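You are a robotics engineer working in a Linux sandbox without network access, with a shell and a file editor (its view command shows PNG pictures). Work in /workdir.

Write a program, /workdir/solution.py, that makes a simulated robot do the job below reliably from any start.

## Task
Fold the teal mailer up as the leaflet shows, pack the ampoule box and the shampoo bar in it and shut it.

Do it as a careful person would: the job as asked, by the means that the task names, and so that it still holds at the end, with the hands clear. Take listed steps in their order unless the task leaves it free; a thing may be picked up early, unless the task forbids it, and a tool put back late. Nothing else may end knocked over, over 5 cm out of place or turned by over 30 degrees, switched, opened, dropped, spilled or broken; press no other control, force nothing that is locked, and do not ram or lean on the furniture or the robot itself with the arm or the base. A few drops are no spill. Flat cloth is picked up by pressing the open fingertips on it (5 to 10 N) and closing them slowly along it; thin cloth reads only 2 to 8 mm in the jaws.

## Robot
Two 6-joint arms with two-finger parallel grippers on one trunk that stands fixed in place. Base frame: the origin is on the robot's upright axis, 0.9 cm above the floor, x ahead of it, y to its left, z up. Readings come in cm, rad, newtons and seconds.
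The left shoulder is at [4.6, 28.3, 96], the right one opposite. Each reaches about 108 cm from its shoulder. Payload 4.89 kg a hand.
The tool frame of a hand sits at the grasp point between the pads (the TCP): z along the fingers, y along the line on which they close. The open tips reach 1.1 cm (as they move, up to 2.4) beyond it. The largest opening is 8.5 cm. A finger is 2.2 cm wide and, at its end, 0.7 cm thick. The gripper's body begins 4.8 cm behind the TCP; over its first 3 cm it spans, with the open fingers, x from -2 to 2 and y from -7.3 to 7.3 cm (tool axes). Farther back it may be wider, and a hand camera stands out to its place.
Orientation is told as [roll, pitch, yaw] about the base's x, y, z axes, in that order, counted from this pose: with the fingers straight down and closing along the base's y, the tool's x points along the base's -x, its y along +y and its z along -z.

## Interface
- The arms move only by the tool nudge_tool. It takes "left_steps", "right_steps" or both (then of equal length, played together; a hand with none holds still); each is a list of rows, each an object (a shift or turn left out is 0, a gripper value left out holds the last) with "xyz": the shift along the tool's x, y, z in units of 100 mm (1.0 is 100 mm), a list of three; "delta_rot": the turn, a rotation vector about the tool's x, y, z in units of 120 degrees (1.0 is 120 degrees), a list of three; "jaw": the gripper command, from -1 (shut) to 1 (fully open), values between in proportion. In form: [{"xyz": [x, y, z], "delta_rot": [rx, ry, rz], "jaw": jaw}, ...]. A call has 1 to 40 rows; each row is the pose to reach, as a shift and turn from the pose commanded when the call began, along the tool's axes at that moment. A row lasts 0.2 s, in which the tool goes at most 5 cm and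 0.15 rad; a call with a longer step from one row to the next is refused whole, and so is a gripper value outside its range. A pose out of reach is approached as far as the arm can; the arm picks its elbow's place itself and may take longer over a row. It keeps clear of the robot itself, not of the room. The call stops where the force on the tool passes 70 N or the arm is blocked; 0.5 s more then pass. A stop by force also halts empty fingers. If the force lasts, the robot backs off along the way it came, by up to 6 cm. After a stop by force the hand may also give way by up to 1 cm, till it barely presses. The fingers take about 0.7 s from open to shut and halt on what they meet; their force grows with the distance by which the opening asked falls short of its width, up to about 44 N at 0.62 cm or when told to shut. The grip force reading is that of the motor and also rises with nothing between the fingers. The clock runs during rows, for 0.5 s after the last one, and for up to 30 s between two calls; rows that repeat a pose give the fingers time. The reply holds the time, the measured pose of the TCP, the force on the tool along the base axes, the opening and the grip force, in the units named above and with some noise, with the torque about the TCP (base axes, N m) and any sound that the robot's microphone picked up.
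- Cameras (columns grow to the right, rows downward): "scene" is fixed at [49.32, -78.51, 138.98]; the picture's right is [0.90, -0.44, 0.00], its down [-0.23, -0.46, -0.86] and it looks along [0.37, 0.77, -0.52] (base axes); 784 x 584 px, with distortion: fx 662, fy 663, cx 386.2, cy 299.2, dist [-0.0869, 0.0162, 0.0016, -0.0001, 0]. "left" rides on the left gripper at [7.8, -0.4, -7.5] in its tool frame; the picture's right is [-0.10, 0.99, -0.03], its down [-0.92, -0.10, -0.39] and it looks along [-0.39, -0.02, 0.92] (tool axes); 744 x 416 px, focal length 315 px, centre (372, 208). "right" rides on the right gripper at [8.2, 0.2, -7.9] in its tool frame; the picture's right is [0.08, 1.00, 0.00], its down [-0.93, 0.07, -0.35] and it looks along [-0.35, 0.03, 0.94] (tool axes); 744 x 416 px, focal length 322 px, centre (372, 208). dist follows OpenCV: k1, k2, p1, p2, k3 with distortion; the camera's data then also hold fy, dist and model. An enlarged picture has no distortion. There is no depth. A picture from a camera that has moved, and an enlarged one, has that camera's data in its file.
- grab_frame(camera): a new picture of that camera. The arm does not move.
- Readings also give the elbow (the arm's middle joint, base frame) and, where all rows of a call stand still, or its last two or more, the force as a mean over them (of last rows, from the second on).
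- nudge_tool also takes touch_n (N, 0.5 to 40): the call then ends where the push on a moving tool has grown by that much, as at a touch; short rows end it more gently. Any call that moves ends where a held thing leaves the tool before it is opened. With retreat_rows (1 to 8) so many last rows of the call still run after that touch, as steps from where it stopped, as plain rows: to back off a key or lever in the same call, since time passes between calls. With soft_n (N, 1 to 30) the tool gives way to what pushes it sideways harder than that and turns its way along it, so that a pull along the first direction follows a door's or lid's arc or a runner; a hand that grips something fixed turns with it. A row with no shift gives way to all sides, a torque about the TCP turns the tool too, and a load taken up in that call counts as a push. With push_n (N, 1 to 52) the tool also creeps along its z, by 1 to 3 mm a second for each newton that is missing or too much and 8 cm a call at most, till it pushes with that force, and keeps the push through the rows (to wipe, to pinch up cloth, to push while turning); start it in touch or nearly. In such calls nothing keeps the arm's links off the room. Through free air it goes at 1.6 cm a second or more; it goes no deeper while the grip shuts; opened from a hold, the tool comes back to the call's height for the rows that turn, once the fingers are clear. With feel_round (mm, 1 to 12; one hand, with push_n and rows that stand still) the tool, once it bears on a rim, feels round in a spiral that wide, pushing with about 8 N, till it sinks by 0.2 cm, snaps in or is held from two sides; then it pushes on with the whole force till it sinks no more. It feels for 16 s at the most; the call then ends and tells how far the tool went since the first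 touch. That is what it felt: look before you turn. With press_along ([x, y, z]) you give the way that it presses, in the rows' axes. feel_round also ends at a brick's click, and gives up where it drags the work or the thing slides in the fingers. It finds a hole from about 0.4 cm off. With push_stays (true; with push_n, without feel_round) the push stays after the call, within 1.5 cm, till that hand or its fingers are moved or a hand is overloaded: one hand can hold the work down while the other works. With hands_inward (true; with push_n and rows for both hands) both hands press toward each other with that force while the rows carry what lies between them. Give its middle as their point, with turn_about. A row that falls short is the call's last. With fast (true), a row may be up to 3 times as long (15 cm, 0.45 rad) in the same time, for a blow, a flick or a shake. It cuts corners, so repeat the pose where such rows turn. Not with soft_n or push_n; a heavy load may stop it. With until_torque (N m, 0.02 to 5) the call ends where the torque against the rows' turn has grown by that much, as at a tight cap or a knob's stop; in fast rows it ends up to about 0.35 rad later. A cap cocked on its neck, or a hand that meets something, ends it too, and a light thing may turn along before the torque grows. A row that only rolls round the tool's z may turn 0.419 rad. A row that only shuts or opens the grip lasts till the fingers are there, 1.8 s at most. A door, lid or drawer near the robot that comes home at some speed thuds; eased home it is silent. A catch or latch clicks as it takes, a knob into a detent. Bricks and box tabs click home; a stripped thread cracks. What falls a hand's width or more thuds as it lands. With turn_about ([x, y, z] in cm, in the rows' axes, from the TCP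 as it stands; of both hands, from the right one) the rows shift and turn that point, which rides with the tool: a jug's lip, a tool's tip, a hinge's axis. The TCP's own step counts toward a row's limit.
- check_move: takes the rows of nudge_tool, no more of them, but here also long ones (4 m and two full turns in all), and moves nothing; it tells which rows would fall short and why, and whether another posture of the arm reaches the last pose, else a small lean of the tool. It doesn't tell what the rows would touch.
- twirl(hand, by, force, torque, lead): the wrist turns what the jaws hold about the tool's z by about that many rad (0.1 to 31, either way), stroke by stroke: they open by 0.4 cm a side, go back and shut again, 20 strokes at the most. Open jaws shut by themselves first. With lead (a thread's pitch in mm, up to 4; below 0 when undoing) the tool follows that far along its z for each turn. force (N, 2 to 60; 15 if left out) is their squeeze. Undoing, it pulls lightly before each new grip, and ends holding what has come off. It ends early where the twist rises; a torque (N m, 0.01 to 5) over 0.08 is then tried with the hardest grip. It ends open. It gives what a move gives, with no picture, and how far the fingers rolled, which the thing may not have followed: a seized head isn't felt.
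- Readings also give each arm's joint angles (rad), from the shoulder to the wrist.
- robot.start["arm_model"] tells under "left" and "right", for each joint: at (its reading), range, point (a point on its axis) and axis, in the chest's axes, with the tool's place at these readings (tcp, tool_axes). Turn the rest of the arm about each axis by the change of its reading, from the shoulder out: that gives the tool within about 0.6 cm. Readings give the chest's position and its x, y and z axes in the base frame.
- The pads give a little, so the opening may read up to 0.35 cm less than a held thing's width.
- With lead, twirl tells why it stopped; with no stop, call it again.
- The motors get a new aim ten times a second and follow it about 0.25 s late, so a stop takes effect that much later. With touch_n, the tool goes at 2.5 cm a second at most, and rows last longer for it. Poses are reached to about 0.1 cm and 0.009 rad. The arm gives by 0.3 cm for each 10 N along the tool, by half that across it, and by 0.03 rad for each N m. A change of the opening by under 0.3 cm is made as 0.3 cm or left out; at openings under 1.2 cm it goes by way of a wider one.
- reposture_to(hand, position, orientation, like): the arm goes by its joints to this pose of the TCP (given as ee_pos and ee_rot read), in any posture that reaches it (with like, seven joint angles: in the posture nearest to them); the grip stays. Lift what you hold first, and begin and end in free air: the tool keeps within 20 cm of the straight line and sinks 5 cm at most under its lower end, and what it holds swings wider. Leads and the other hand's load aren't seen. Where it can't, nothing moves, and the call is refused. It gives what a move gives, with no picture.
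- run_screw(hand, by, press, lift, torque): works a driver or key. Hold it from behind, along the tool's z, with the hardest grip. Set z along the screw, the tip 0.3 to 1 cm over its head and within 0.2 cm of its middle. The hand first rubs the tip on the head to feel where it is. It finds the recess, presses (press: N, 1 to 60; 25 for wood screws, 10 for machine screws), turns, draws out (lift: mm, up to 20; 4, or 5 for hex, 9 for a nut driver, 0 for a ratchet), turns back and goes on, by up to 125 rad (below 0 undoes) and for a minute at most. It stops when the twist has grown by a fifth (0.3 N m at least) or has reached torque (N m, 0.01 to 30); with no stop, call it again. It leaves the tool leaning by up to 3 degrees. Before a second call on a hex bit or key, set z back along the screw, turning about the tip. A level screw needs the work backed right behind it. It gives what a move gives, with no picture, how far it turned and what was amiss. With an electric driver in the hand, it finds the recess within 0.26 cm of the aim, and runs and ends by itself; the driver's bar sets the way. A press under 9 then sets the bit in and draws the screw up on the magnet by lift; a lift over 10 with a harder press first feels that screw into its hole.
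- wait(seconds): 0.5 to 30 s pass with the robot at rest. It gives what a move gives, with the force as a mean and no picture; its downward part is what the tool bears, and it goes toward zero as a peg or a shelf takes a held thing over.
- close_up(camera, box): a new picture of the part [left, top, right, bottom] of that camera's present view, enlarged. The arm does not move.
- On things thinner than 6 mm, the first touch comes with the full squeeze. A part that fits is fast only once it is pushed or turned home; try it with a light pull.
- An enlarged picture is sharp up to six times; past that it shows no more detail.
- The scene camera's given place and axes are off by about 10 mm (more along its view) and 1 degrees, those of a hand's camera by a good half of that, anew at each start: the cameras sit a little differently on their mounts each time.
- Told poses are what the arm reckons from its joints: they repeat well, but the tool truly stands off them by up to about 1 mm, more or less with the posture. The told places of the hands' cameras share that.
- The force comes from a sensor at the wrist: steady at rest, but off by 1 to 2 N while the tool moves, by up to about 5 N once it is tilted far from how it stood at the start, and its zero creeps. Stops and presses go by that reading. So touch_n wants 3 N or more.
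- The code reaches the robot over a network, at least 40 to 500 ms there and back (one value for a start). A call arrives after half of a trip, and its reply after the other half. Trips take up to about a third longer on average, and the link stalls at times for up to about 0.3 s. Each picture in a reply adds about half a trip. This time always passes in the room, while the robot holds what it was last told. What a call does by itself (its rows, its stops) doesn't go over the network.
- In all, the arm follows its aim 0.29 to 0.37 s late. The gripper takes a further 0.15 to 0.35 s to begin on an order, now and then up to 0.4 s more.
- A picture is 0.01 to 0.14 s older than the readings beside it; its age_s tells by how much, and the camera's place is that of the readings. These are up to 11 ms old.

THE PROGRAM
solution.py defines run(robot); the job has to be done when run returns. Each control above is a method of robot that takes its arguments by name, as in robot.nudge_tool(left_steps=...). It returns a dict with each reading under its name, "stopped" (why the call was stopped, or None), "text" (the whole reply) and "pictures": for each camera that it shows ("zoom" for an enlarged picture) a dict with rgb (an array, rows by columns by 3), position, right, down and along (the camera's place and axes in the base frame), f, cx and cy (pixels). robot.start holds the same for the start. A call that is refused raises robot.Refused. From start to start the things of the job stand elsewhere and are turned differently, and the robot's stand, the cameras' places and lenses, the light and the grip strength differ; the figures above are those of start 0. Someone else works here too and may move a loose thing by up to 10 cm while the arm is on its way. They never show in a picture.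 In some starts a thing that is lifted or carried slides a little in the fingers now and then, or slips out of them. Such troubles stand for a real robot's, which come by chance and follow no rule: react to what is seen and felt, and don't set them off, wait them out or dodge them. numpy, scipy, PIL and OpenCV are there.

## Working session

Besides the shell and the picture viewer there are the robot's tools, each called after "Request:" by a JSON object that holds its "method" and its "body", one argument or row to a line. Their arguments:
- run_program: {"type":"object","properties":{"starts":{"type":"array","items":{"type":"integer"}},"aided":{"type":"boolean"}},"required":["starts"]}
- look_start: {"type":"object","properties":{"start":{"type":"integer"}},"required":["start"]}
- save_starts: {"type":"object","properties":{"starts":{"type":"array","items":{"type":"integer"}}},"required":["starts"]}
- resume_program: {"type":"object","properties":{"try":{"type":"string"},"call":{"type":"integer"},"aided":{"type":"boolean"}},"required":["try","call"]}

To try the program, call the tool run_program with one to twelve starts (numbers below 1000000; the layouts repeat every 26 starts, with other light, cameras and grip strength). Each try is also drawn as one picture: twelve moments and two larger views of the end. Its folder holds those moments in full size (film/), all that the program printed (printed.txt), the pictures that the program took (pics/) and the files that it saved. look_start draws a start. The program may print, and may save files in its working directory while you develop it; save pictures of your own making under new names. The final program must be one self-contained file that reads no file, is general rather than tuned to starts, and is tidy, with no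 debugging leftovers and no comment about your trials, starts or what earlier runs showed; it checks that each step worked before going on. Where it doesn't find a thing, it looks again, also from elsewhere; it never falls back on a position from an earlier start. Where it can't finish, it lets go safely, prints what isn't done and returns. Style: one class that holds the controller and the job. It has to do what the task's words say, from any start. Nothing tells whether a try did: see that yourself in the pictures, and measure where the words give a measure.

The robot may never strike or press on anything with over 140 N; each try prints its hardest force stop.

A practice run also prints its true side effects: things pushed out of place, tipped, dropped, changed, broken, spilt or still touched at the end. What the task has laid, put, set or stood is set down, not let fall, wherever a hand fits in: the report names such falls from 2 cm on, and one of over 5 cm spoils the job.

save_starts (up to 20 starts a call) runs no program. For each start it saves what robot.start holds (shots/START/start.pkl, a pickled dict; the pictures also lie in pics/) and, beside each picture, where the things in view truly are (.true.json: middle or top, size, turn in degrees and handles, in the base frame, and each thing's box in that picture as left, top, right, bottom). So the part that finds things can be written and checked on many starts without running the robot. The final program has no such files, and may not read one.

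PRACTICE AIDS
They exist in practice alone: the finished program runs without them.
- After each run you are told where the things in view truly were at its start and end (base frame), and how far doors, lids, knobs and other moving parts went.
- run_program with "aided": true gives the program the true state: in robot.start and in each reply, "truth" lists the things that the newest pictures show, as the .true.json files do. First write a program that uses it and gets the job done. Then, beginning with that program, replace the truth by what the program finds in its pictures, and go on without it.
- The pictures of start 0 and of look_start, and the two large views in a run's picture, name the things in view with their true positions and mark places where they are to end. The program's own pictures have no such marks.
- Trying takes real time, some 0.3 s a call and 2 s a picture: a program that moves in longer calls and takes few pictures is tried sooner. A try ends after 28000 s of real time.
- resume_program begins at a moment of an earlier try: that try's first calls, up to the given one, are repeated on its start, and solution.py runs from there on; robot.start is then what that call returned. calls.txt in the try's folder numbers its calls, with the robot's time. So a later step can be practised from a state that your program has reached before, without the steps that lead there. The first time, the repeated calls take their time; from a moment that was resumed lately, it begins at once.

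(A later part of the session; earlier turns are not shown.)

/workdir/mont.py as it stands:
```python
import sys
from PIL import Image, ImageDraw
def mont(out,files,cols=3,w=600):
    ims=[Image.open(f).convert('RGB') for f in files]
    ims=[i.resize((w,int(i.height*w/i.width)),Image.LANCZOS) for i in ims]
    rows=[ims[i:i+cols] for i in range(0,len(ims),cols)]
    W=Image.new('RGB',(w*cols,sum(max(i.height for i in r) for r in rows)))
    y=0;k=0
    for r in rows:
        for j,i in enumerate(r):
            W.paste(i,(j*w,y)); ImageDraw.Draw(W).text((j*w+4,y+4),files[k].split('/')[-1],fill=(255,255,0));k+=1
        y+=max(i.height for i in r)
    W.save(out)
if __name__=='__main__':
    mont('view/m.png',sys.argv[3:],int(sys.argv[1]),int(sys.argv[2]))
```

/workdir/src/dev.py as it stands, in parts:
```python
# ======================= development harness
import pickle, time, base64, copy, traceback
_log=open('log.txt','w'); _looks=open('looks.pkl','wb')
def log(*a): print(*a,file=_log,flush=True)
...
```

Request:
{"method": "run_program", "body": {
  "starts": [26,27,28,29,32,33,36,37],
  "aided": true
}}

```text
start 26: the program crashed; ended at 92 s after 49 calls; force stops 0; side effects: order box is still touched; picture: runs/045_start26/film.png
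truly, at the start (base frame, cm): teal mailer middle [76.7, 16.2, 77.2], turned -122.0 degrees; ampoule box middle [87.4, -25.4, 78.8], turned 159.0 degrees; teal mailer inside top [77.0, 16.0, 77.4], turned -122.0 degrees; shampoo bar middle [72.1, -16.8, 78.9], turned -117.0 degrees; teal mailer front wall middle [69.2, 20.8, 77.2], turned to 0.0 degrees (shut 90.0, open 0.0); teal mailer right front ear middle [63.1, 10.8, 77.2], turned to -0.0 degrees (shut 90.0, open 0.0); teal mailer right inner wall middle [65.7, -1.6, 77.2], turned to 0.0 degrees (shut 90.0, open 0.0); teal mailer left front ear middle [75.5, 30.8, 77.2], turned to -0.0 degrees (shut 90.0, open 0.0); teal mailer right wall top middle [67.7, 1.7, 77.2], turned to -0.0 degrees (shut 90.0, open 0.0); kit board middle [80.2, -20.0, 77.5], turned -96.0 degrees; teal mailer right outer wall middle [69.7, 4.9, 77.2], turned to -0.0 degrees (shut 90.0, open 0.0)
truly, at the end (base frame, cm): teal mailer middle [76.7, 16.3, 77.2], turned -122.0 degrees; ampoule box middle [87.4, -25.4, 78.8], turned 159.0 degrees; teal mailer inside top [77.1, 16.0, 77.4], turned -122.0 degrees; shampoo bar middle [72.1, -16.8, 78.9], turned -117.0 degrees; teal mailer right outer wall middle [69.8, 5.0, 77.2], turned to 0.0 degrees (shut 90.0, open 0.0); teal mailer right back ear middle [77.9, 1.7, 77.3], turned to 0.0 degrees (shut 90.0, open 0.0); teal mailer left back ear middle [90.2, 21.5, 78.3], turned to 26.5 degrees (shut 90.0, open 0.0); teal mailer right wall top middle [67.7, 1.7, 77.3], turned to -0.0 degrees (shut 90.0, open 0.0); teal mailer right front ear middle [63.2, 10.8, 77.3], turned to 0.0 degrees (shut 90.0, open 0.0); teal mailer back wall middle [84.3, 11.6, 77.2], turned to 0.0 degrees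 (shut 90.0, open 0.0); teal mailer left wall top middle [85.7, 30.8, 77.3], turned to -0.0 degrees (shut 90.0, open 0.0); teal mailer left outer wall middle [83.7, 27.5, 77.3], turned to -0.0 degrees (shut 90.0, open 0.0); teal mailer left inner wall middle [87.7, 34.0, 77.3], turned to -0.0 degrees (shut 90.0, open 0.0); teal mailer front wall middle [69.3, 20.9, 77.3], turned to 0.0 degrees (shut 90.0, open 0.0); teal mailer right inner wall middle [65.7, -1.5, 77.3], turned to -0.0 degrees (shut 90.0, open 0.0); teal mailer left lid wing middle [97.5, 16.6, 77.3], turned to 0.0 degrees (shut 90.0, open 0.0)
truly, parts that move: teal mailer front wall turns from 90 (shut) to 0 (open) degrees: 0 at the start, 0 to 0 on the way, 0 at the end; teal mailer right front ear turns from 90 (shut) to 0 (open) degrees: -0 at the start, -0 to -0 on the way, 0 at the end; teal mailer right inner wall turns from 90 (shut) to 0 (open) degrees: 0 at the start, 0 to 0 on the way, -0 at the end; teal mailer left front ear turns from 90 (shut) to 0 (open) degrees: -0 at the start, -0 to -0 on the way, -0 at the end; teal mailer right wall top turns from 90 (shut) to 0 (open) degrees: -0 at the start, -0 to -0 on the way, -0 at the end; teal mailer right outer wall turns from 90 (shut) to 0 (open) degrees: -0 at the start, -0 to -0 on the way, 0 at the end; teal mailer back wall turns from 90 (shut) to 0 (open) degrees: -0 at the start, -0 to -0 on the way, 0 at the end; teal mailer right back ear turns from 90 (shut) to 0 (open) degrees: 0 at the start, 0 to 0 on the way, 0 at the end
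Traceback (most recent call last):
  File "solution.py", line 1677, in perform
    if step(*arguments, attempt):
       ~~~~^^^^^^^^^^^^^^^^^^^^^
  File "solution.py", line 1241, in raise_handle
    self.push_through(LEFT, [pose(2 * Y + 3 * Z) @ path[0], pose(1.5 * Y) @ path[0]], path, 1.5, 12)
    ~~~~~~~~~~~~~~~~~^^^^^^^^^^^^^^^^^^^^^^^^^^^^^^^^^^^^^^^^^^^^^^^^^^^^^^^^^^^^^^^^^^^^^^^^^^^^^^^
  File "solution.py", line 1219, in push_through
    self.travel(side, self.base @ entry[0], opening=0.0)
    ~~~~~~~~~~~^^^^^^^^^^^^^^^^^^^^^^^^^^^^^^^^^^^^^^^^^
  File "solution.py", line 814, in travel
    raise RuntimeError(f"the {HAND[side]} hand has no free way to {np.round(goal[:3, 3])}")
RuntimeError: the left hand has no free way to [93. 27. 83.]

During handling of the above exception, another exception occurred:

Traceback (most recent call last):
  File "solution.py", line 1771, in run
    def run(robot): main(Dev(robot,STATE))
                    ~~~~^^^^^^^^^^^^^^^^^^
  File "solution.py", line 1774, in main
    def main(j): j.do_job()
                 ~~~~~~~~^^
  File "solution.py", line 1690, in do_job
    while steps and self.perform(*steps[0]):
                    ~~~~~~~~~~~~^^^^^^^^^^^
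  File "solution.py", line 1682, in perform
    self.note("== TROUBLE " + what, 1)
    ~~~~~~~~~^^^^^^^^^^^^^^^^^^^^^^^^^
  File "solution.py", line 1758, in note
    if 'TROUBLE' in tag: e=sys.exc_info()[1]; tag+=f': {e} '+'<'.join(f.name for f in traceback.extract_tb(e.__traceback__)[:0:-1])
                           ^^^
NameError: name 'sys' is not defined. Did you forget to import 'sys'?

start 27: the program ran to its end; ended at 1116 s after 515 calls; force stops 0; side effects: none; picture: runs/045_start27/film.png
truly, at the start (base frame, cm): teal mailer middle [73.7, -1.3, 78.1], turned -110.0 degrees; ampoule box middle [78.0, -30.2, 79.8], turned -57.0 degrees; teal mailer inside top [74.1, -1.5, 78.3], turned -110.0 degrees; shampoo bar middle [65.8, -35.9, 79.8], turned 93.0 degrees; kit board middle [72.6, -34.5, 78.4], turned -86.0 degrees; teal mailer front wall middle [65.0, 1.9, 78.1], turned to 0.0 degrees (shut 90.0, open 0.0); teal mailer right inner wall middle [66.9, -20.0, 78.1], turned to 0.0 degrees (shut 90.0, open 0.0); teal mailer left front ear middle [69.1, 12.5, 78.1], turned to -0.0 degrees (shut 90.0, open 0.0); teal mailer right front ear middle [61.2, -8.9, 78.1], turned to -0.0 degrees (shut 90.0, open 0.0); teal mailer right wall top middle [68.2, -16.5, 78.1], turned to 0.0 degrees (shut 90.0, open 0.0); rubber stamp middle [86.4, -47.9, 81.9], turned -50.0 degrees; teal mailer right outer wall middle [69.4, -13.1, 78.1], turned to -0.0 degrees (shut 90.0, open 0.0); teal mailer left outer wall middle [78.0, 10.5, 78.1], turned to -0.0 degrees (shut 90.0, open 0.0); teal mailer right back ear middle [78.4, -15.1, 78.1], turned to 0.0 degrees (shut 90.0, open 0.0); teal mailer left wall top middle [79.3, 13.9, 78.1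], turned to 0.0 degrees (shut 90.0, open 0.0); teal mailer left inner wall middle [80.5, 17.3, 78.1], turned to 0.0 degrees (shut 90.0, open 0.0)
truly, at the end (base frame, cm): teal mailer middle [73.2, 8.9, 78.1], turned -92.0 degrees; ampoule box middle [73.5, 8.6, 79.3], turned 88.0 degrees; teal mailer inside top [73.6, 8.8, 78.3], turned -92.0 degrees; shampoo bar middle [73.2, 8.7, 81.4], turned 88.0 degrees; teal mailer left wall top middle [73.5, 17.7, 84.8], turned to 93.4 degrees (shut 90.0, open 0.0); teal mailer right wall top middle [72.9, 0.0, 84.8], turned to 91.8 degrees (shut 90.0, open 0.0); teal mailer left outer wall middle [73.5, 18.0, 81.5], turned to 89.6 degrees (shut 90.0, open 0.0); teal mailer left front ear middle [70.1, 17.8, 81.4], turned to 89.5 degrees (shut 90.0, open 0.0); teal mailer right outer wall middle [72.8, -0.3, 81.5], turned to 89.6 degrees (shut 90.0, open 0.0); teal mailer left inner wall middle [73.5, 17.3, 81.5], turned to 86.0 degrees (shut 90.0, open 0.0); teal mailer left lid wing middle [73.6, 16.8, 82.1], turned to 92.2 degrees (shut 90.0, open 0.0); teal mailer right inner wall middle [72.9, 0.4, 81.5], turned to 87.6 degrees (shut 90.0, open 0.0); teal mailer right lid wing middle [73.1, 1.0, 82.1], turned to 92.8 degrees (shut 90.0, open 0.0); teal mailer lid middle [73.2, 8.8, 84.6], turned to 91.1 degrees (shut 90.0, open 0.0); kit board middle [72.6, -34.6, 78.4], turned -86.0 degrees; teal mailer front wall middle [67.2, 9.1, 81.5], turned to 89.2 degrees (shut 90.0, open 0.0)
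truly, parts that move: teal mailer front wall turns from 90 (shut) to 0 (open) degrees: 0 at the start, 0 to 145.7 on the way, 89.2 at the end; teal mailer right inner wall turns from 90 (shut) to 0 (open) degrees: 0 at the start, 0 to 136.8 on the way, 87.6 at the end; teal mailer left front ear turns from 90 (shut) to 0 (open) degrees: -0 at the start, -25.5 to 155.8 on the way, 89.5 at the end; teal mailer right front ear turns from 90 (shut) to 0 (open) degrees: -0 at the start, -25.5 to 155.6 on the way, 89.7 at the end; teal mailer right wall top turns from 90 (shut) to 0 (open) degrees: 0 at the start, 0 to 93.4 on the way, 91.8 at the end; teal mailer right outer wall turns from 90 (shut) to 0 (open) degrees: -0 at the start, -0.1 to 90.5 on the way, 89.6 at the end; teal mailer left outer wall turns from 90 (shut) to 0 (open) degrees: -0 at the start, -0.1 to 90.4 on the way, 89.6 at the end; teal mailer right back ear turns from 90 (shut) to 0 (open) degrees: 0 at the start, -8.5 to 159 on the way, 90 at the end
The mailer is folded, packed and shut.

start 28: the program ran to its end; ended at 925 s after 510 calls; force stops 0; side effects: none; picture: runs/045_start28/film.png
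truly, at the start (base frame, cm): teal mailer middle [72.0, 35.1, 78.5], turned -51.0 degrees; ampoule box middle [96.9, 0.9, 80.0], turned -171.0 degrees; teal mailer inside top [72.3, 35.3, 78.6], turned -51.0 degrees; shampoo bar middle [85.7, -8.1, 80.3], turned 66.0 degrees; teal mailer left front ear middle [57.6, 39.1, 78.5], turned to -0.0 degrees (shut 90.0, open 0.0); teal mailer front wall middle [65.2, 29.6, 78.5], turned to 0.0 degrees (shut 90.0, open 0.0); teal mailer left outer wall middle [63.5, 45.7, 78.5], turned to -0.0 degrees (shut 90.0, open 0.0); teal mailer left wall top middle [61.1, 48.6, 78.5], turned to 0.0 degrees (shut 90.0, open 0.0); teal mailer left inner wall middle [58.8, 51.5, 78.5], turned to 0.0 degrees (shut 90.0, open 0.0); teal mailer right front ear middle [72.9, 20.2, 78.5], turned to -0.0 degrees (shut 90.0, open 0.0)
truly, at the end (base frame, cm): teal mailer middle [68.4, 20.7, 78.5], turned -76.0 degrees; ampoule box middle [68.5, 20.2, 79.6], turned -77.0 degrees; teal mailer inside top [68.8, 20.8, 78.6], turned -76.0 degrees; shampoo bar middle [68.7, 20.5, 81.7], turned -77.0 degrees; teal mailer left wall top middle [66.1, 30.2, 85.4], turned to 81.2 degrees (shut 90.0, open 0.0); teal mailer right wall top middle [70.7, 11.1, 85.4], turned to 89.0 degrees (shut 90.0, open 0.0); teal mailer left outer wall middle [66.0, 30.5, 81.9], turned to 89.7 degrees (shut 90.0, open 0.0); teal mailer left front ear middle [63.1, 29.5, 81.8], turned to 89.5 degrees (shut 90.0, open 0.0); teal mailer right outer wall middle [70.8, 10.8, 81.9], turned to 89.6 degrees (shut 90.0, open 0.0); teal mailer right front ear middle [67.8, 10.4, 81.8], turned to 89.5 degrees (shut 90.0, open 0.0); teal mailer left inner wall middle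 [66.2, 29.8, 82.1], turned to 98.1 degrees (shut 90.0, open 0.0); teal mailer left lid wing middle [66.5, 29.3, 82.6], turned to 92.1 degrees (shut 90.0, open 0.0); teal mailer right lid wing middle [70.7, 12.0, 82.6], turned to 90.9 degrees (shut 90.0, open 0.0); teal mailer right inner wall middle [70.6, 11.5, 82.0], turned to 90.4 degrees (shut 90.0, open 0.0); kit board middle [85.3, -1.7, 78.7], turned -51.0 degrees; teal mailer lid middle [68.4, 20.7, 85.1], turned to 91.4 degrees (shut 90.0, open 0.0)
truly, parts that move: teal mailer left front ear turns from 90 (shut) to 0 (open) degrees: -0 at the start, -23.6 to 155.8 on the way, 89.5 at the end; teal mailer front wall turns from 90 (shut) to 0 (open) degrees: 0 at the start, 0 to 145 on the way, 89.3 at the end; teal mailer left outer wall turns from 90 (shut) to 0 (open) degrees: -0 at the start, -0.1 to 90.4 on the way, 89.7 at the end; teal mailer left wall top turns from 90 (shut) to 0 (open) degrees: 0 at the start, 0 to 81.6 on the way, 81.2 at the end; teal mailer left inner wall turns from 90 (shut) to 0 (open) degrees: 0 at the start, 0 to 139.1 on the way, 98.1 at the end; teal mailer right front ear turns from 90 (shut) to 0 (open) degrees: -0 at the start, -23.6 to 155.1 on the way, 89.5 at the end; teal mailer back wall turns from 90 (shut) to 0 (open) degrees: -0 at the start, -0 to 144.7 on the way, 91.1 at the end; teal mailer left back ear turns from 90 (shut) to 0 (open) degrees: 0 at the start, -18 to 156.2 on the way, 89.5 at the end
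The mailer is folded, packed and shut.

start 29: the program ran to its end; ended at 933 s after 535 calls; force stops 0; side effects: none; picture: runs/045_start29/film.png
truly, at the start (base frame, cm): teal mailer middle [76.9, 15.2, 78.2], turned -66.0 degrees; ampoule box middle [83.9, -15.9, 79.7], turned -163.0 degrees; teal mailer inside top [77.3, 15.4, 78.3], turned -66.0 degrees; shampoo bar middle [71.3, -16.4, 79.8], turned -123.0 degrees; teal mailer left front ear middle [63.7, 21.5, 78.2], turned to -0.0 degrees (shut 90.0, open 0.0); teal mailer left wall top middle [70.1, 30.4, 78.2], turned to 0.0 degrees (shut 90.0, open 0.0); teal mailer left outer wall middle [71.8, 26.7, 78.2], turned to -0.0 degrees (shut 90.0, open 0.0); teal mailer left inner wall middle [68.5, 34.0, 78.2], turned to 0.0 degrees (shut 90.0, open 0.0); teal mailer front wall middle [68.1, 11.3, 78.2], turned to 0.0 degrees (shut 90.0, open 0.0); teal mailer left back ear middle [81.1, 29.2, 78.2], turned to 0.0 degrees (shut 90.0, open 0.0); teal mailer back wall middle [85.8, 19.1, 78.2], turned to -0.0 degrees (shut 90.0, open 0.0); teal mailer right front ear middle [72.8, 1.1, 78.2], turned to -0.0 degrees (shut 90.0, open 0.0); teal mailer right outer wall middle [82.0, 3.7, 78.2], turned to -0.0 degrees (shut 90.0, open 0.0); teal mailer left lid wing middle [90.1, 32.6, 78.2], turned to 0.0 degrees (shut 90.0, open 0.0); kit board middle [79.4, -17.0, 78.4], turned -89.0 degrees; teal mailer right back ear middle [90.2, 8.9, 78.2], turned to -0.0 degrees (shut 90.0, open 0.0)
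truly, at the end (base frame, cm): teal mailer middle [71.7, 15.6, 78.2], turned -93.0 degrees; ampoule box middle [71.9, 15.8, 79.2], turned -92.0 degrees; teal mailer inside top [72.2, 15.6, 78.3], turned -93.0 degrees; shampoo bar middle [72.0, 15.4, 81.3], turned 87.0 degrees; teal mailer left wall top middle [72.1, 24.2, 85.6], turned to 93.7 degrees (shut 90.0, open 0.0); teal mailer right wall top middle [71.2, 7.1, 85.6], turned to 92.4 degrees (shut 90.0, open 0.0); teal mailer left outer wall middle [72.2, 24.5, 81.9], turned to 89.7 degrees (shut 90.0, open 0.0); teal mailer left front ear middle [68.8, 24.3, 81.8], turned to 89.5 degrees (shut 90.0, open 0.0); teal mailer right outer wall middle [71.2, 6.8, 81.9], turned to 89.7 degrees (shut 90.0, open 0.0); teal mailer right front ear middle [67.9, 7.3, 81.8], turned to 89.7 degrees (shut 90.0, open 0.0); teal mailer left lid wing middle [72.3, 23.2, 82.6], turned to 92.3 degrees (shut 90.0, open 0.0); teal mailer left inner wall middle [72.1, 23.8, 81.9], turned to 85.8 degrees (shut 90.0, open 0.0); teal mailer right inner wall middle [71.3, 7.5, 81.9], turned to 87.0 degrees (shut 90.0, open 0.0); teal mailer right lid wing middle [71.5, 8.1, 82.6], turned to 93.4 degrees (shut 90.0, open 0.0); kit board middle [79.5, -18.2, 78.4], turned -94.0 degrees; teal mailer lid middle [71.7, 15.6, 85.4], turned to 91.2 degrees (shut 90.0, open 0.0)
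truly, parts that move: teal mailer left front ear turns from 90 (shut) to 0 (open) degrees: -0 at the start, -24.6 to 156.9 on the way, 89.5 at the end; teal mailer left wall top turns from 90 (shut) to 0 (open) degrees: 0 at the start, 0 to 96.1 on the way, 93.7 at the end; teal mailer left outer wall turns from 90 (shut) to 0 (open) degrees: -0 at the start, -0.2 to 90.4 on the way, 89.7 at the end; teal mailer left inner wall turns from 90 (shut) to 0 (open) degrees: 0 at the start, 0 to 108.9 on the way, 85.8 at the end; teal mailer front wall turns from 90 (shut) to 0 (open) degrees: 0 at the start, 0 to 145.5 on the way, 89.3 at the end; teal mailer left back ear turns from 90 (shut) to 0 (open) degrees: 0 at the start, -18.1 to 157.8 on the way, 89.5 at the end; teal mailer back wall turns from 90 (shut) to 0 (open) degrees: -0 at the start, -0.2 to 144.7 on the way, 91 at the end; teal mailer right front ear turns from 90 (shut) to 0 (open) degrees: -0 at the start, -24.6 to 156 on the way, 89.7 at the end
The mailer is folded, packed and shut.

start 32: the program crashed; ended at 519 s after 259 calls; force stops 1, the hardest at 105 N; side effects: none; picture: runs/045_start32/film.png
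truly, at the start (base frame, cm): teal mailer middle [71.8, 8.6, 77.7], turned -65.0 degrees; ampoule box middle [86.5, -23.4, 79.4], turned -19.0 degrees; teal mailer inside top [72.2, 8.8, 77.9], turned -65.0 degrees; shampoo bar middle [71.8, -24.4, 79.4], turned -31.0 degrees; teal mailer left wall top middle [64.8, 23.6, 77.7], turned to 0.0 degrees (shut 90.0, open 0.0); teal mailer left inner wall middle [63.0, 27.2, 77.7], turned to 0.0 degrees (shut 90.0, open 0.0); teal mailer left outer wall middle [66.5, 19.9, 77.7], turned to -0.0 degrees (shut 90.0, open 0.0); teal mailer left front ear middle [58.8, 14.5, 77.7], turned to -0.0 degrees (shut 90.0, open 0.0); teal mailer left back ear middle [75.6, 22.4, 77.7], turned to 0.0 degrees (shut 90.0, open 0.0); kit board middle [79.8, -29.2, 78.0], turned -99.0 degrees; teal mailer right front ear middle [68.1, -5.1, 77.7], turned to -0.0 degrees (shut 90.0, open 0.0); teal mailer front wall middle [63.4, 4.6, 77.7], turned to 0.0 degrees (shut 90.0, open 0.0); teal mailer back wall middle [80.4, 12.7, 77.7], turned to -0.0 degrees (shut 90.0, open 0.0); teal mailer right inner wall middle [80.6, -9.9, 77.7], turned to 0.0 degrees (shut 90.0, open 0.0); teal mailer left lid wing middle [84.3, 26.0, 77.7], turned to 0.0 degrees (shut 90.0, open 0.0); teal mailer right wall top middle [78.9, -6.3, 77.7], turned to 0.0 degrees (shut 90.0, open 0.0)
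truly, at the end (base frame, cm): teal mailer middle [70.6, 15.4, 77.7], turned -90.0 degrees; ampoule box middle [86.5, -23.4, 79.4], turned -19.0 degrees; teal mailer inside top [71.0, 15.4, 77.9], turned -90.0 degrees; shampoo bar middle [71.8, -24.4, 79.4], turned -31.0 degrees; teal mailer right wall top middle [70.5, 7.1, 85.2], turned to 92.0 degrees (shut 90.0, open 0.0); teal mailer front wall middle [65.0, 15.4, 81.4], turned to 90.8 degrees (shut 90.0, open 0.0); teal mailer right outer wall middle [70.5, 6.7, 81.5], turned to 89.6 degrees (shut 90.0, open 0.0); teal mailer right lid wing middle [76.5, 5.0, 90.7], turned to 1.4 degrees (shut 90.0, open 0.0); teal mailer lid middle [76.6, 15.4, 90.7], turned to 0.1 degrees (shut 90.0, open 0.0); teal mailer back wall middle [76.3, 15.4, 81.5], turned to 88.5 degrees (shut 90.0, open 0.0); teal mailer left front ear middle [67.5, 23.6, 81.3], turned to 92.8 degrees (shut 90.0, open 0.0); teal mailer left back ear middle [73.8, 23.6, 81.4], turned to 91.7 degrees (shut 90.0, open 0.0); teal mailer left inner wall middle [70.6, 36.0, 77.8], turned to 0.2 degrees (shut 90.0, open 0.0); teal mailer left wall top middle [70.6, 31.9, 77.7], turned to 0.6 degrees (shut 90.0, open 0.0); teal mailer left outer wall middle [70.6, 27.8, 77.7], turned to 0.0 degrees (shut 90.0, open 0.0); kit board middle [79.8, -29.2, 78.0], turned -99.0 degrees
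truly, parts that move: teal mailer left wall top turns from 90 (shut) to 0 (open) degrees: 0 at the start, 0 to 0.7 on the way, 0.6 at the end; teal mailer left inner wall turns from 90 (shut) to 0 (open) degrees: 0 at the start, 0 to 0.2 on the way, 0.2 at the end; teal mailer left outer wall turns from 90 (shut) to 0 (open) degrees: -0 at the start, -0.1 to 0.6 on the way, 0 at the end; teal mailer left front ear turns from 90 (shut) to 0 (open) degrees: -0 at the start, -23.9 to 158.2 on the way, 92.8 at the end; teal mailer left back ear turns from 90 (shut) to 0 (open) degrees: 0 at the start, -18.5 to 156.8 on the way, 91.7 at the end; teal mailer right front ear turns from 90 (shut) to 0 (open) degrees: -0 at the start, -24 to 155.5 on the way, 89.5 at the end; teal mailer front wall turns from 90 (shut) to 0 (open) degrees: 0 at the start, 0 to 145.3 on the way, 90.8 at the end; teal mailer back wall turns from 90 (shut) to 0 (open) degrees: -0 at the start, -0.2 to 144.5 on the way, 88.5 at the end
Traceback (most recent call last):
  File "solution.py", line 1677, in perform
    if step(*arguments, attempt):
       ~~~~^^^^^^^^^^^^^^^^^^^^^
  File "solution.py", line 1402, in fold_side
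    self.prepare(side, poses, *self.bottom_hold(-side), inside=[(-3, side * self.size[0] / 2, 0)])
    ~~~~~~~~~~~~^^^^^^^^^^^^^^^^^^^^^^^^^^^^^^^^^^^^^^^^^^^^^^^^^^^^^^^^^^^^^^^^^^^^^^^^^^^^^^^^^^
  File "solution.py", line 1168, in prepare
    self.bear_on(-side, hold, opening)
    ~~~~~~~~~~~~^^^^^^^^^^^^^^^^^^^^^^
  File "solution.py", line 1092, in bear_on
    self.approach(side, pose(2 * Z) @ goal, opening)
    ~~~~~~~~~~~~~^^^^^^^^^^^^^^^^^^^^^^^^^^^^^^^^^^^
  File "solution.py", line 825, in approach
    self.travel(side, self.base @ goal, opening)
    ~~~~~~~~~~~^^^^^^^^^^^^^^^^^^^^^^^^^^^^^^^^^
  File "solution.py", line 820, in travel
    self.move(side, *pause, *best[1], goal, step=4.5, swing=8.4, opening=opening)
    ~~~~~~~~~^^^^^^^^^^^^^^^^^^^^^^^^^^^^^^^^^^^^^^^^^^^^^^^^^^^^^^^^^^^^^^^^^^^^
  File "solution.py", line 725, in move
    raise RuntimeError(f"the {HAND[side]} hand was stopped on its way")
RuntimeError: the right hand was stopped on its way

During handling of the above exception, another exception occurred:

Traceback (most recent call last):
  File "solution.py", line 1771, in run
    def run(robot): main(Dev(robot,STATE))
                    ~~~~^^^^^^^^^^^^^^^^^^
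  File "solution.py", line 1774, in main
    def main(j): j.do_job()
                 ~~~~~~~~^^
  File "solution.py", line 1690, in do_job
    while steps and self.perform(*steps[0]):
                    ~~~~~~~~~~~~^^^^^^^^^^^
  File "solution.py", line 1682, in perform
    self.note("== TROUBLE " + what, 1)
    ~~~~~~~~~^^^^^^^^^^^^^^^^^^^^^^^^^
  File "solution.py", line 1758, in note
    if 'TROUBLE' in tag: e=sys.exc_info()[1]; tag+=f': {e} '+'<'.join(f.name for f in traceback.extract_tb(e.__traceback__)[:0:-1])
                           ^^^
NameError: name 'sys' is not defined. Did you forget to import 'sys'?

start 33: the program crashed; ended at 850 s after 447 calls; force stops 0; side effects: none; picture: runs/045_start33/film.png
truly, at the start (base frame, cm): teal mailer middle [79.1, 30.5, 77.6], turned -61.0 degrees; ampoule box middle [96.6, 6.4, 79.2], turned -110.0 degrees; teal mailer inside top [79.5, 30.7, 77.8], turned -61.0 degrees; shampoo bar middle [84.7, 2.0, 79.3], turned 42.0 degrees; teal mailer left inner wall middle [69.0, 48.8, 77.6], turned to 0.0 degrees (shut 90.0, open 0.0); teal mailer left front ear middle [65.6, 36.4, 77.6], turned to -0.0 degrees (shut 90.0, open 0.0); teal mailer left wall top middle [70.8, 45.4, 77.6], turned to 0.0 degrees (shut 90.0, open 0.0); teal mailer left outer wall middle [72.7, 42.0, 77.6], turned to -0.0 degrees (shut 90.0, open 0.0); teal mailer left back ear middle [81.2, 45.1, 77.6], turned to 0.0 degrees (shut 90.0, open 0.0); teal mailer front wall middle [71.2, 26.1, 77.6], turned to 0.0 degrees (shut 90.0, open 0.0)
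truly, at the end (base frame, cm): teal mailer middle [77.1, 30.1, 77.6], turned -105.0 degrees; ampoule box middle [96.6, 6.4, 79.2], turned -110.0 degrees; teal mailer inside top [77.5, 30.0, 77.8], turned -105.0 degrees; shampoo bar middle [84.7, 2.0, 79.3], turned 42.0 degrees; teal mailer right lid wing middle [80.4, 20.5, 90.7], turned to 91.7 degrees (shut 90.0, open 0.0); teal mailer left wall top middle [79.6, 39.2, 84.7], turned to 93.6 degrees (shut 90.0, open 0.0); teal mailer left lid wing middle [84.8, 36.6, 90.7], turned to 95.7 degrees (shut 90.0, open 0.0); kit board middle [90.1, -1.6, 77.9], turned -68.0 degrees; teal mailer left outer wall middle [79.7, 39.5, 81.2], turned to 89.6 degrees (shut 90.0, open 0.0); teal mailer left front ear middle [76.6, 40.0, 81.1], turned to 89.5 degrees (shut 90.0, open 0.0); teal mailer tuck flap middle [85.3, 27.9, 96.8], turned to 67.1 degrees (shut 90.0, open 0.0); teal mailer left inner wall middle [79.5, 38.8, 81.2], turned to 85.8 degrees (shut 90.0, open 0.0); teal mailer lid middle [84.9, 28.0, 89.5], turned to -26.4 degrees (shut 90.0, open 0.0); teal mailer right wall top middle [74.6, 21.1, 84.7], turned to 93.7 degrees (shut 90.0, open 0.0); teal mailer right outer wall middle [74.5, 20.8, 81.2], turned to 89.6 degrees (shut 90.0, open 0.0); teal mailer right inner wall middle [74.7, 21.5, 81.2], turned to 85.7 degrees (shut 90.0, open 0.0)
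truly, parts that move: teal mailer left inner wall turns from 90 (shut) to 0 (open) degrees: 0 at the start, 0 to 137.6 on the way, 85.8 at the end; teal mailer left front ear turns from 90 (shut) to 0 (open) degrees: -0 at the start, -26.8 to 154 on the way, 89.5 at the end; teal mailer left wall top turns from 90 (shut) to 0 (open) degrees: 0 at the start, 0 to 94.9 on the way, 93.6 at the end; teal mailer left outer wall turns from 90 (shut) to 0 (open) degrees: -0 at the start, -0.1 to 90.4 on the way, 89.6 at the end; teal mailer left back ear turns from 90 (shut) to 0 (open) degrees: 0 at the start, -18.6 to 157.9 on the way, 89.5 at the end; teal mailer front wall turns from 90 (shut) to 0 (open) degrees: 0 at the start, 0 to 146.2 on the way, 89.5 at the end; teal mailer back wall turns from 90 (shut) to 0 (open) degrees: -0 at the start, -0.1 to 145.2 on the way, 89.2 at the end; teal mailer lid turns from 90 (shut) to 0 (open) degrees: -0 at the start, -49.5 to 0.5 on the way, -26.4 at the end
Traceback (most recent call last):
  File "solution.py", line 1677, in perform
    if step(*arguments, attempt):
       ~~~~^^^^^^^^^^^^^^^^^^^^^
  File "solution.py", line 1624, in pack
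    self.arrange({side: [path[0], path[-1]]}, self.footprint(), avoid=arm)
    ~~~~~~~~~~~~^^^^^^^^^^^^^^^^^^^^^^^^^^^^^^^^^^^^^^^^^^^^^^^^^^^^^^^^^^
  File "solution.py", line 1149, in arrange
    raise RuntimeError("there is no free place on the bench to work on the mailer")
RuntimeError: there is no free place on the bench to work on the mailer

During handling of the above exception, another exception occurred:

Traceback (most recent call last):
  File "solution.py", line 1771, in run
    def run(robot): main(Dev(robot,STATE))
                    ~~~~^^^^^^^^^^^^^^^^^^
  File "solution.py", line 1774, in main
    def main(j): j.do_job()
                 ~~~~~~~~^^
  File "solution.py", line 1690, in do_job
    while steps and self.perform(*steps[0]):
                    ~~~~~~~~~~~~^^^^^^^^^^^
  File "solution.py", line 1682, in perform
    self.note("== TROUBLE " + what, 1)
    ~~~~~~~~~^^^^^^^^^^^^^^^^^^^^^^^^^
  File "solution.py", line 1758, in note
    if 'TROUBLE' in tag: e=sys.exc_info()[1]; tag+=f': {e} '+'<'.join(f.name for f in traceback.extract_tb(e.__traceback__)[:0:-1])
                           ^^^
NameError: name 'sys' is not defined. Did you forget to import 'sys'?

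start 36: the program crashed; ended at 901 s after 481 calls; force stops 0; side effects: none; picture: runs/045_start36/film.png
truly, at the start (base frame, cm): teal mailer middle [77.3, 39.5, 77.5], turned -74.0 degrees; ampoule box middle [96.1, 12.4, 79.1], turned -130.0 degrees; teal mailer inside top [77.7, 39.6, 77.6], turned -74.0 degrees; shampoo bar middle [86.0, 0.4, 79.2], turned 9.0 degrees; teal mailer left front ear middle [65.8, 49.1, 77.5], turned to -0.0 degrees (shut 90.0, open 0.0); teal mailer left outer wall middle [73.7, 52.6, 77.5], turned to -0.0 degrees (shut 90.0, open 0.0); teal mailer front wall middle [69.0, 37.2, 77.5], turned to 0.0 degrees (shut 90.0, open 0.0); teal mailer left wall top middle [72.7, 56.1, 77.5], turned to 0.0 degrees (shut 90.0, open 0.0); teal mailer left inner wall middle [71.8, 59.5, 77.5], turned to 0.0 degrees (shut 90.0, open 0.0); teal mailer left back ear middle [82.2, 53.6, 77.5], turned to 0.0 degrees (shut 90.0, open 0.0); teal mailer right front ear middle [72.4, 25.4, 77.5], turned to -0.0 degrees (shut 90.0, open 0.0); teal mailer back wall middle [85.7, 41.9, 77.5], turned to -0.0 degrees (shut 90.0, open 0.0); teal mailer right outer wall middle [80.9, 26.5, 77.5], turned to -0.0 degrees (shut 90.0, open 0.0); teal mailer left lid wing middle [90.7, 55.2, 77.5], turned to 0.0 degrees (shut 90.0, open 0.0); teal mailer right wall top middle [81.9, 23.0, 77.5], turned to 0.0 degrees (shut 90.0, open 0.0); teal mailer lid middle [93.8, 44.1, 77.5], turned to -0.0 degrees (shut 90.0, open 0.0)
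truly, at the end (base frame, cm): teal mailer middle [75.1, 26.5, 77.5], turned -96.0 degrees; ampoule box middle [96.1, 12.4, 79.1], turned -130.0 degrees; shampoo bar middle [86.0, 0.4, 79.2], turned 9.0 degrees; teal mailer left wall top middle [76.1, 36.4, 84.0], turned to 93.0 degrees (shut 90.0, open 0.0); teal mailer right lid wing middle [80.3, 17.0, 89.7], turned to 94.5 degrees (shut 90.0, open 0.0); teal mailer left lid wing middle [82.2, 34.7, 89.7], turned to 94.6 degrees (shut 90.0, open 0.0); kit board middle [89.4, 7.2, 77.7], turned -79.0 degrees; teal mailer left outer wall middle [76.2, 36.7, 80.8], turned to 89.6 degrees (shut 90.0, open 0.0); teal mailer left inner wall middle [76.1, 36.0, 80.8], turned to 86.4 degrees (shut 90.0, open 0.0); rubber stamp middle [103.7, -4.2, 81.2], turned -60.0 degrees; teal mailer tuck flap middle [84.2, 25.6, 95.1], turned to 71.7 degrees (shut 90.0, open 0.0); teal mailer right wall top middle [74.1, 16.7, 84.0], turned to 92.8 degrees (shut 90.0, open 0.0); teal mailer right outer wall middle [74.0, 16.3, 80.8], turned to 89.6 degrees (shut 90.0, open 0.0); leaflet middle [116.3, 4.8, 90.6], turned -71.0 degrees; teal mailer right inner wall middle [74.1, 17.0, 80.8], turned to 86.6 degrees (shut 90.0, open 0.0); teal mailer front wall middle [69.7, 27.1, 80.7], turned to 89.5 degrees (shut 90.0, open 0.0)
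truly, parts that move: teal mailer left front ear turns from 90 (shut) to 0 (open) degrees: -0 at the start, -23.9 to 154.9 on the way, 89.5 at the end; teal mailer left outer wall turns from 90 (shut) to 0 (open) degrees: -0 at the start, -0.1 to 90.4 on the way, 89.6 at the end; teal mailer front wall turns from 90 (shut) to 0 (open) degrees: 0 at the start, 0 to 145.1 on the way, 89.5 at the end; teal mailer left wall top turns from 90 (shut) to 0 (open) degrees: 0 at the start, 0 to 94.3 on the way, 93 at the end; teal mailer left inner wall turns from 90 (shut) to 0 (open) degrees: 0 at the start, 0 to 139.7 on the way, 86.4 at the end; teal mailer left back ear turns from 90 (shut) to 0 (open) degrees: 0 at the start, -18.4 to 156.1 on the way, 89.5 at the end; teal mailer right front ear turns from 90 (shut) to 0 (open) degrees: -0 at the start, -23.9 to 158.2 on the way, 89.5 at the end; teal mailer back wall turns from 90 (shut) to 0 (open) degrees: -0 at the start, -0 to 144.8 on the way, 89.1 at the end
Traceback (most recent call last):
  File "solution.py", line 1677, in perform
    if step(*arguments, attempt):
       ~~~~^^^^^^^^^^^^^^^^^^^^^
  File "solution.py", line 1624, in pack
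    self.arrange({side: [path[0], path[-1]]}, self.footprint(), avoid=arm)
    ~~~~~~~~~~~~^^^^^^^^^^^^^^^^^^^^^^^^^^^^^^^^^^^^^^^^^^^^^^^^^^^^^^^^^^
  File "solution.py", line 1149, in arrange
    raise RuntimeError("there is no free place on the bench to work on the mailer")
RuntimeError: there is no free place on the bench to work on the mailer

During handling of the above exception, another exception occurred:

Traceback (most recent call last):
  File "solution.py", line 1771, in run
    def run(robot): main(Dev(robot,STATE))
                    ~~~~^^^^^^^^^^^^^^^^^^
  File "solution.py", line 1774, in main
    def main(j): j.do_job()
                 ~~~~~~~~^^
  File "solution.py", line 1690, in do_job
    while steps and self.perform(*steps[0]):
                    ~~~~~~~~~~~~^^^^^^^^^^^
  File "solution.py", line 1682, in perform
    self.note("== TROUBLE " + what, 1)
    ~~~~~~~~~^^^^^^^^^^^^^^^^^^^^^^^^^
  File "solution.py", line 1758, in note
    if 'TROUBLE' in tag: e=sys.exc_info()[1]; tag+=f': {e} '+'<'.join(f.name for f in traceback.extract_tb(e.__traceback__)[:0:-1])
                           ^^^
NameError: name 'sys' is not defined. Did you forget to import 'sys'?

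start 37: the program ran to its end; ended at 648 s after 322 calls; force stops 0; side effects: none; picture: runs/045_start37/film.png
truly, at the start (base frame, cm): teal mailer middle [73.1, 8.4, 78.9], turned -75.0 degrees; ampoule box middle [88.5, -35.1, 80.2], turned -61.0 degrees; teal mailer inside top [73.4, 8.5, 79.0], turned -75.0 degrees; shampoo bar middle [77.8, -37.5, 80.7], turned -38.0 degrees; teal mailer left front ear middle [62.0, 17.6, 78.9], turned to -0.0 degrees (shut 90.0, open 0.0); teal mailer front wall middle [65.0, 6.2, 78.9], turned to -0.0 degrees (shut 90.0, open 0.0); teal mailer left outer wall middle [69.7, 20.9, 78.9], turned to -0.0 degrees (shut 90.0, open 0.0); teal mailer left wall top middle [68.8, 24.3, 78.9], turned to 0.0 degrees (shut 90.0, open 0.0); kit board middle [79.4, -29.1, 79.1], turned -57.0 degrees; teal mailer left inner wall middle [67.9, 27.7, 78.9], turned to 0.0 degrees (shut 90.0, open 0.0); rubber stamp middle [91.6, -48.0, 82.6], turned -93.0 degrees; teal mailer left back ear middle [78.0, 21.8, 78.9], turned to 0.0 degrees (shut 90.0, open 0.0); teal mailer right front ear middle [68.1, -5.1, 78.9], turned to -0.0 degrees (shut 90.0, open 0.0); block of goods-in forms middle [87.7, -62.5, 79.2], turned -108.0 degrees; teal mailer back wall middle [81.2, 10.6, 78.9], turned to -0.0 degrees (shut 90.0, open 0.0); teal mailer right outer wall middle [76.4, -4.2, 78.9], turned to -0.0 degrees (shut 90.0, open 0.0)
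truly, at the end (base frame, cm): teal mailer middle [66.9, 7.8, 78.9], turned -87.0 degrees; ampoule box middle [88.5, -35.1, 80.2], turned -61.0 degrees; teal mailer inside top [67.3, 7.8, 79.0], turned -87.0 degrees; shampoo bar middle [77.8, -37.5, 80.7], turned -38.0 degrees; teal mailer right inner wall middle [67.8, -9.4, 82.2], turned to 78.7 degrees (shut 90.0, open 0.0); teal mailer left inner wall middle [65.9, 27.7, 78.9], turned to -0.0 degrees (shut 90.0, open 0.0); teal mailer left lid wing middle [73.5, 19.1, 90.1], turned to 0.0 degrees (shut 90.0, open 0.0); teal mailer left wall top middle [66.0, 24.3, 78.9], turned to 0.8 degrees (shut 90.0, open 0.0); teal mailer right lid wing middle [74.5, -2.8, 90.1], turned to 1.4 degrees (shut 90.0, open 0.0); teal mailer left front ear middle [62.2, 17.0, 82.6], turned to 89.4 degrees (shut 90.0, open 0.0); teal mailer left outer wall middle [66.2, 20.7, 78.9], turned to 0.0 degrees (shut 90.0, open 0.0); teal mailer right front ear middle [63.2, -1.9, 82.6], turned to 89.7 degrees (shut 90.0, open 0.0); teal mailer left back ear middle [69.7, 17.2, 82.2], turned to 92.8 degrees (shut 90.0, open 0.0); teal mailer right outer wall middle [67.6, -5.2, 78.9], turned to 1.1 degrees (shut 90.0, open 0.0); teal mailer right back ear middle [70.6, -1.4, 82.2], turned to 91.0 degrees (shut 90.0, open 0.0); kit board middle [79.4, -29.1, 79.1], turned -57.0 degrees
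truly, parts that move: teal mailer left front ear turns from 90 (shut) to 0 (open) degrees: -0 at the start, -19.4 to 152.8 on the way, 89.4 at the end; teal mailer front wall turns from 90 (shut) to 0 (open) degrees: -0 at the start, -0 to 143.3 on the way, 68.2 at the end; teal mailer left outer wall turns from 90 (shut) to 0 (open) degrees: -0 at the start, -0.1 to 1.2 on the way, 0 at the end; teal mailer left wall top turns from 90 (shut) to 0 (open) degrees: 0 at the start, 0 to 0.8 on the way, 0.8 at the end; teal mailer left inner wall turns from 90 (shut) to 0 (open) degrees: 0 at the start, 0 to 0 on the way, -0 at the end; teal mailer left back ear turns from 90 (shut) to 0 (open) degrees: 0 at the start, -18.5 to 157.5 on the way, 92.8 at the end; teal mailer right front ear turns from 90 (shut) to 0 (open) degrees: -0 at the start, -19.4 to 156.6 on the way, 89.7 at the end; teal mailer back wall turns from 90 (shut) to 0 (open) degrees: -0 at the start, -0 to 145.1 on the way, 83.7 at the end
Not done: fold and lock the right side wall; fold and lock the left side wall; fold the lid's left wing; fold the lid's right wing; crease the tuck flap; pack the ampoule box; pack the shampoo bar; shut the lid
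```

```bash
cd /workdir && sed -i 's/^import pickle, time/import sys, pickle, time/' src/dev.py
cat > sm <<'E'
#!/bin/bash
# short log: drop looks, marks, wedges
cd /workdir; for d in $(ls -d runs/$1*); do echo "## $d"; grep -v -E "look (0\.[789]|1\.0)|MARK| wedge " $d/log.txt | sed -E 's/ #[0-9]+//; s/ \|~? e\(-?0\.[012][0-9],-?0\.[012][0-9],-?0\.0[0-9],-?0\.[0-9]\)//; s/\b0\././g; s/ +/ /g' | cut -c1-${2:-150}; done
E
./sm 045_start32 | tail -8; ./sm 045_start37 130 | tail -32; python3 mont.py 3 500 $(ls runs/045_start32/film/*|tail -1) $(ls runs/045_start37/film/*|tail -3|head -1) $(ls runs/045_start26/film/*|tail -1)
```

```text
445 lifted L[-7,2,34]o0.0 Rt=15 Ri=45
452 raised L[-7,1,34]o0.0 Ro=81 Rt=12 Ri=54
478 rolled L[-4,0,34]o0.0 Rfe=90(91) Rbe=89(94) Ro=90 Rt=16 Ri=132
494 pinched .92 L[-3,-1,34]o0.0 R[0,1,5]o0.9 Rt=61 Ri=119
499 seated 0 [ 2. -8.34 2.95] L[-2,1,33]o0.0 R[-9,-7,47]o0.9
 NOTE 500.6 ['heard: click, click']
508 == rside L[-5,1,36]o0.0
 NOTE 518.7 ['stops so far: 1, the hardest at 105 N', 'stopped in row 15 (right hand): the force on the tool passed its limit at 105 N (the readings a
226 == back 
257 pushed R[-5,1,36]o6.8 back=74(84) Lbe=158(5)
264 == lbe R[-5,2,36]o6.7
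283 pushed R[-4,2,36]o6.7 front=79(84) back=74(74) Lfe=153(-8)
288 == lfe R[-4,2,36]o6.7
326 pushed L[-2,-2,36]o6.7 back=77(74) Rbe=157(-10)
333 == rbe L[-2,-2,35]o6.7
352 pushed L[-2,-2,36]o6.7 back=77(76) Rfe=156(-8)
357 == ears L[-2,-3,36]o6.7
368 pushed L[-2,-2,35]o6.7 R[-4,1,0]o0.0 tilt1 front=93(79)
371 == sqf L[-2,-2,36]o6.7
385 pushed L[-1,-2,35]o6.7 Rw=3
389 == square L[-2,-1,36]o6.7
416 edge [-. -.09 -.06] L[-8,2,36]o0.0
424 lifted L[-7,2,36]o0.0 R[0,-3,1]o0.0 Rt=16 Ri=41
430 raised L[-7,1,36]o0.0
456 rolled L[-6,2,36]o0.0 Ro=4 Rt=4 Ri=72
471 pinched .28 L[-5,1,35]o0.0 R[-1,0,3]o0.3 Rbe=90(92)
476 seated 0 [ 2.06 -9.36 .57] L[-7,1,36]o0.0 R[-6,-3,47]o0.3 back=93(84) lid=-21(0)
487 == NOT YET fold and lock the right side wall L[-6,1,36]o0.0
508 rolled L[-5,3,36]o0.0 Ro=2(81) Ri=76
523 pinched .28 L[-4,2,35]o0.0 R[0,-1,3]o0.3
528 seated 0 [ 2.11 -9.32 .57] L[-6,2,35]o0.0 R[-8,-6,47]o0.3 back=93 lid=-21
539 == NOT YET fold and lock the right side wall L[-3,1,37]o0.0
561 rolled L[-3,1,36]o0.0 Ro=3(79) Ri=78
577 pinched .32 L[-2,1,36]o0.0 R[-1,0,5]o0.3
582 seated 0 [ 2.07 -9.36 .59] L[-4,1,34]o0.0 R[-8,-6,48]o0.3 back=93 lid=-21 Rbe=92
592 == NOT YET fold and lock the right side wall L[-3,0,36]o0.0
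613 rolled L[-3,0,36]o0.0 Ro=3(81)
628 pinched .32 L[-2,0,36]o0.0 R[0,2,3]o0.3
633 seated 0 [ 2.04 -9.35 .57] L[-2,0,33]o0.0 R[-9,-2,49]o0.3 back=93 lid=-21
644 == NOT YET fold and lock the right side wall L[-2,1,36]o0.0
```

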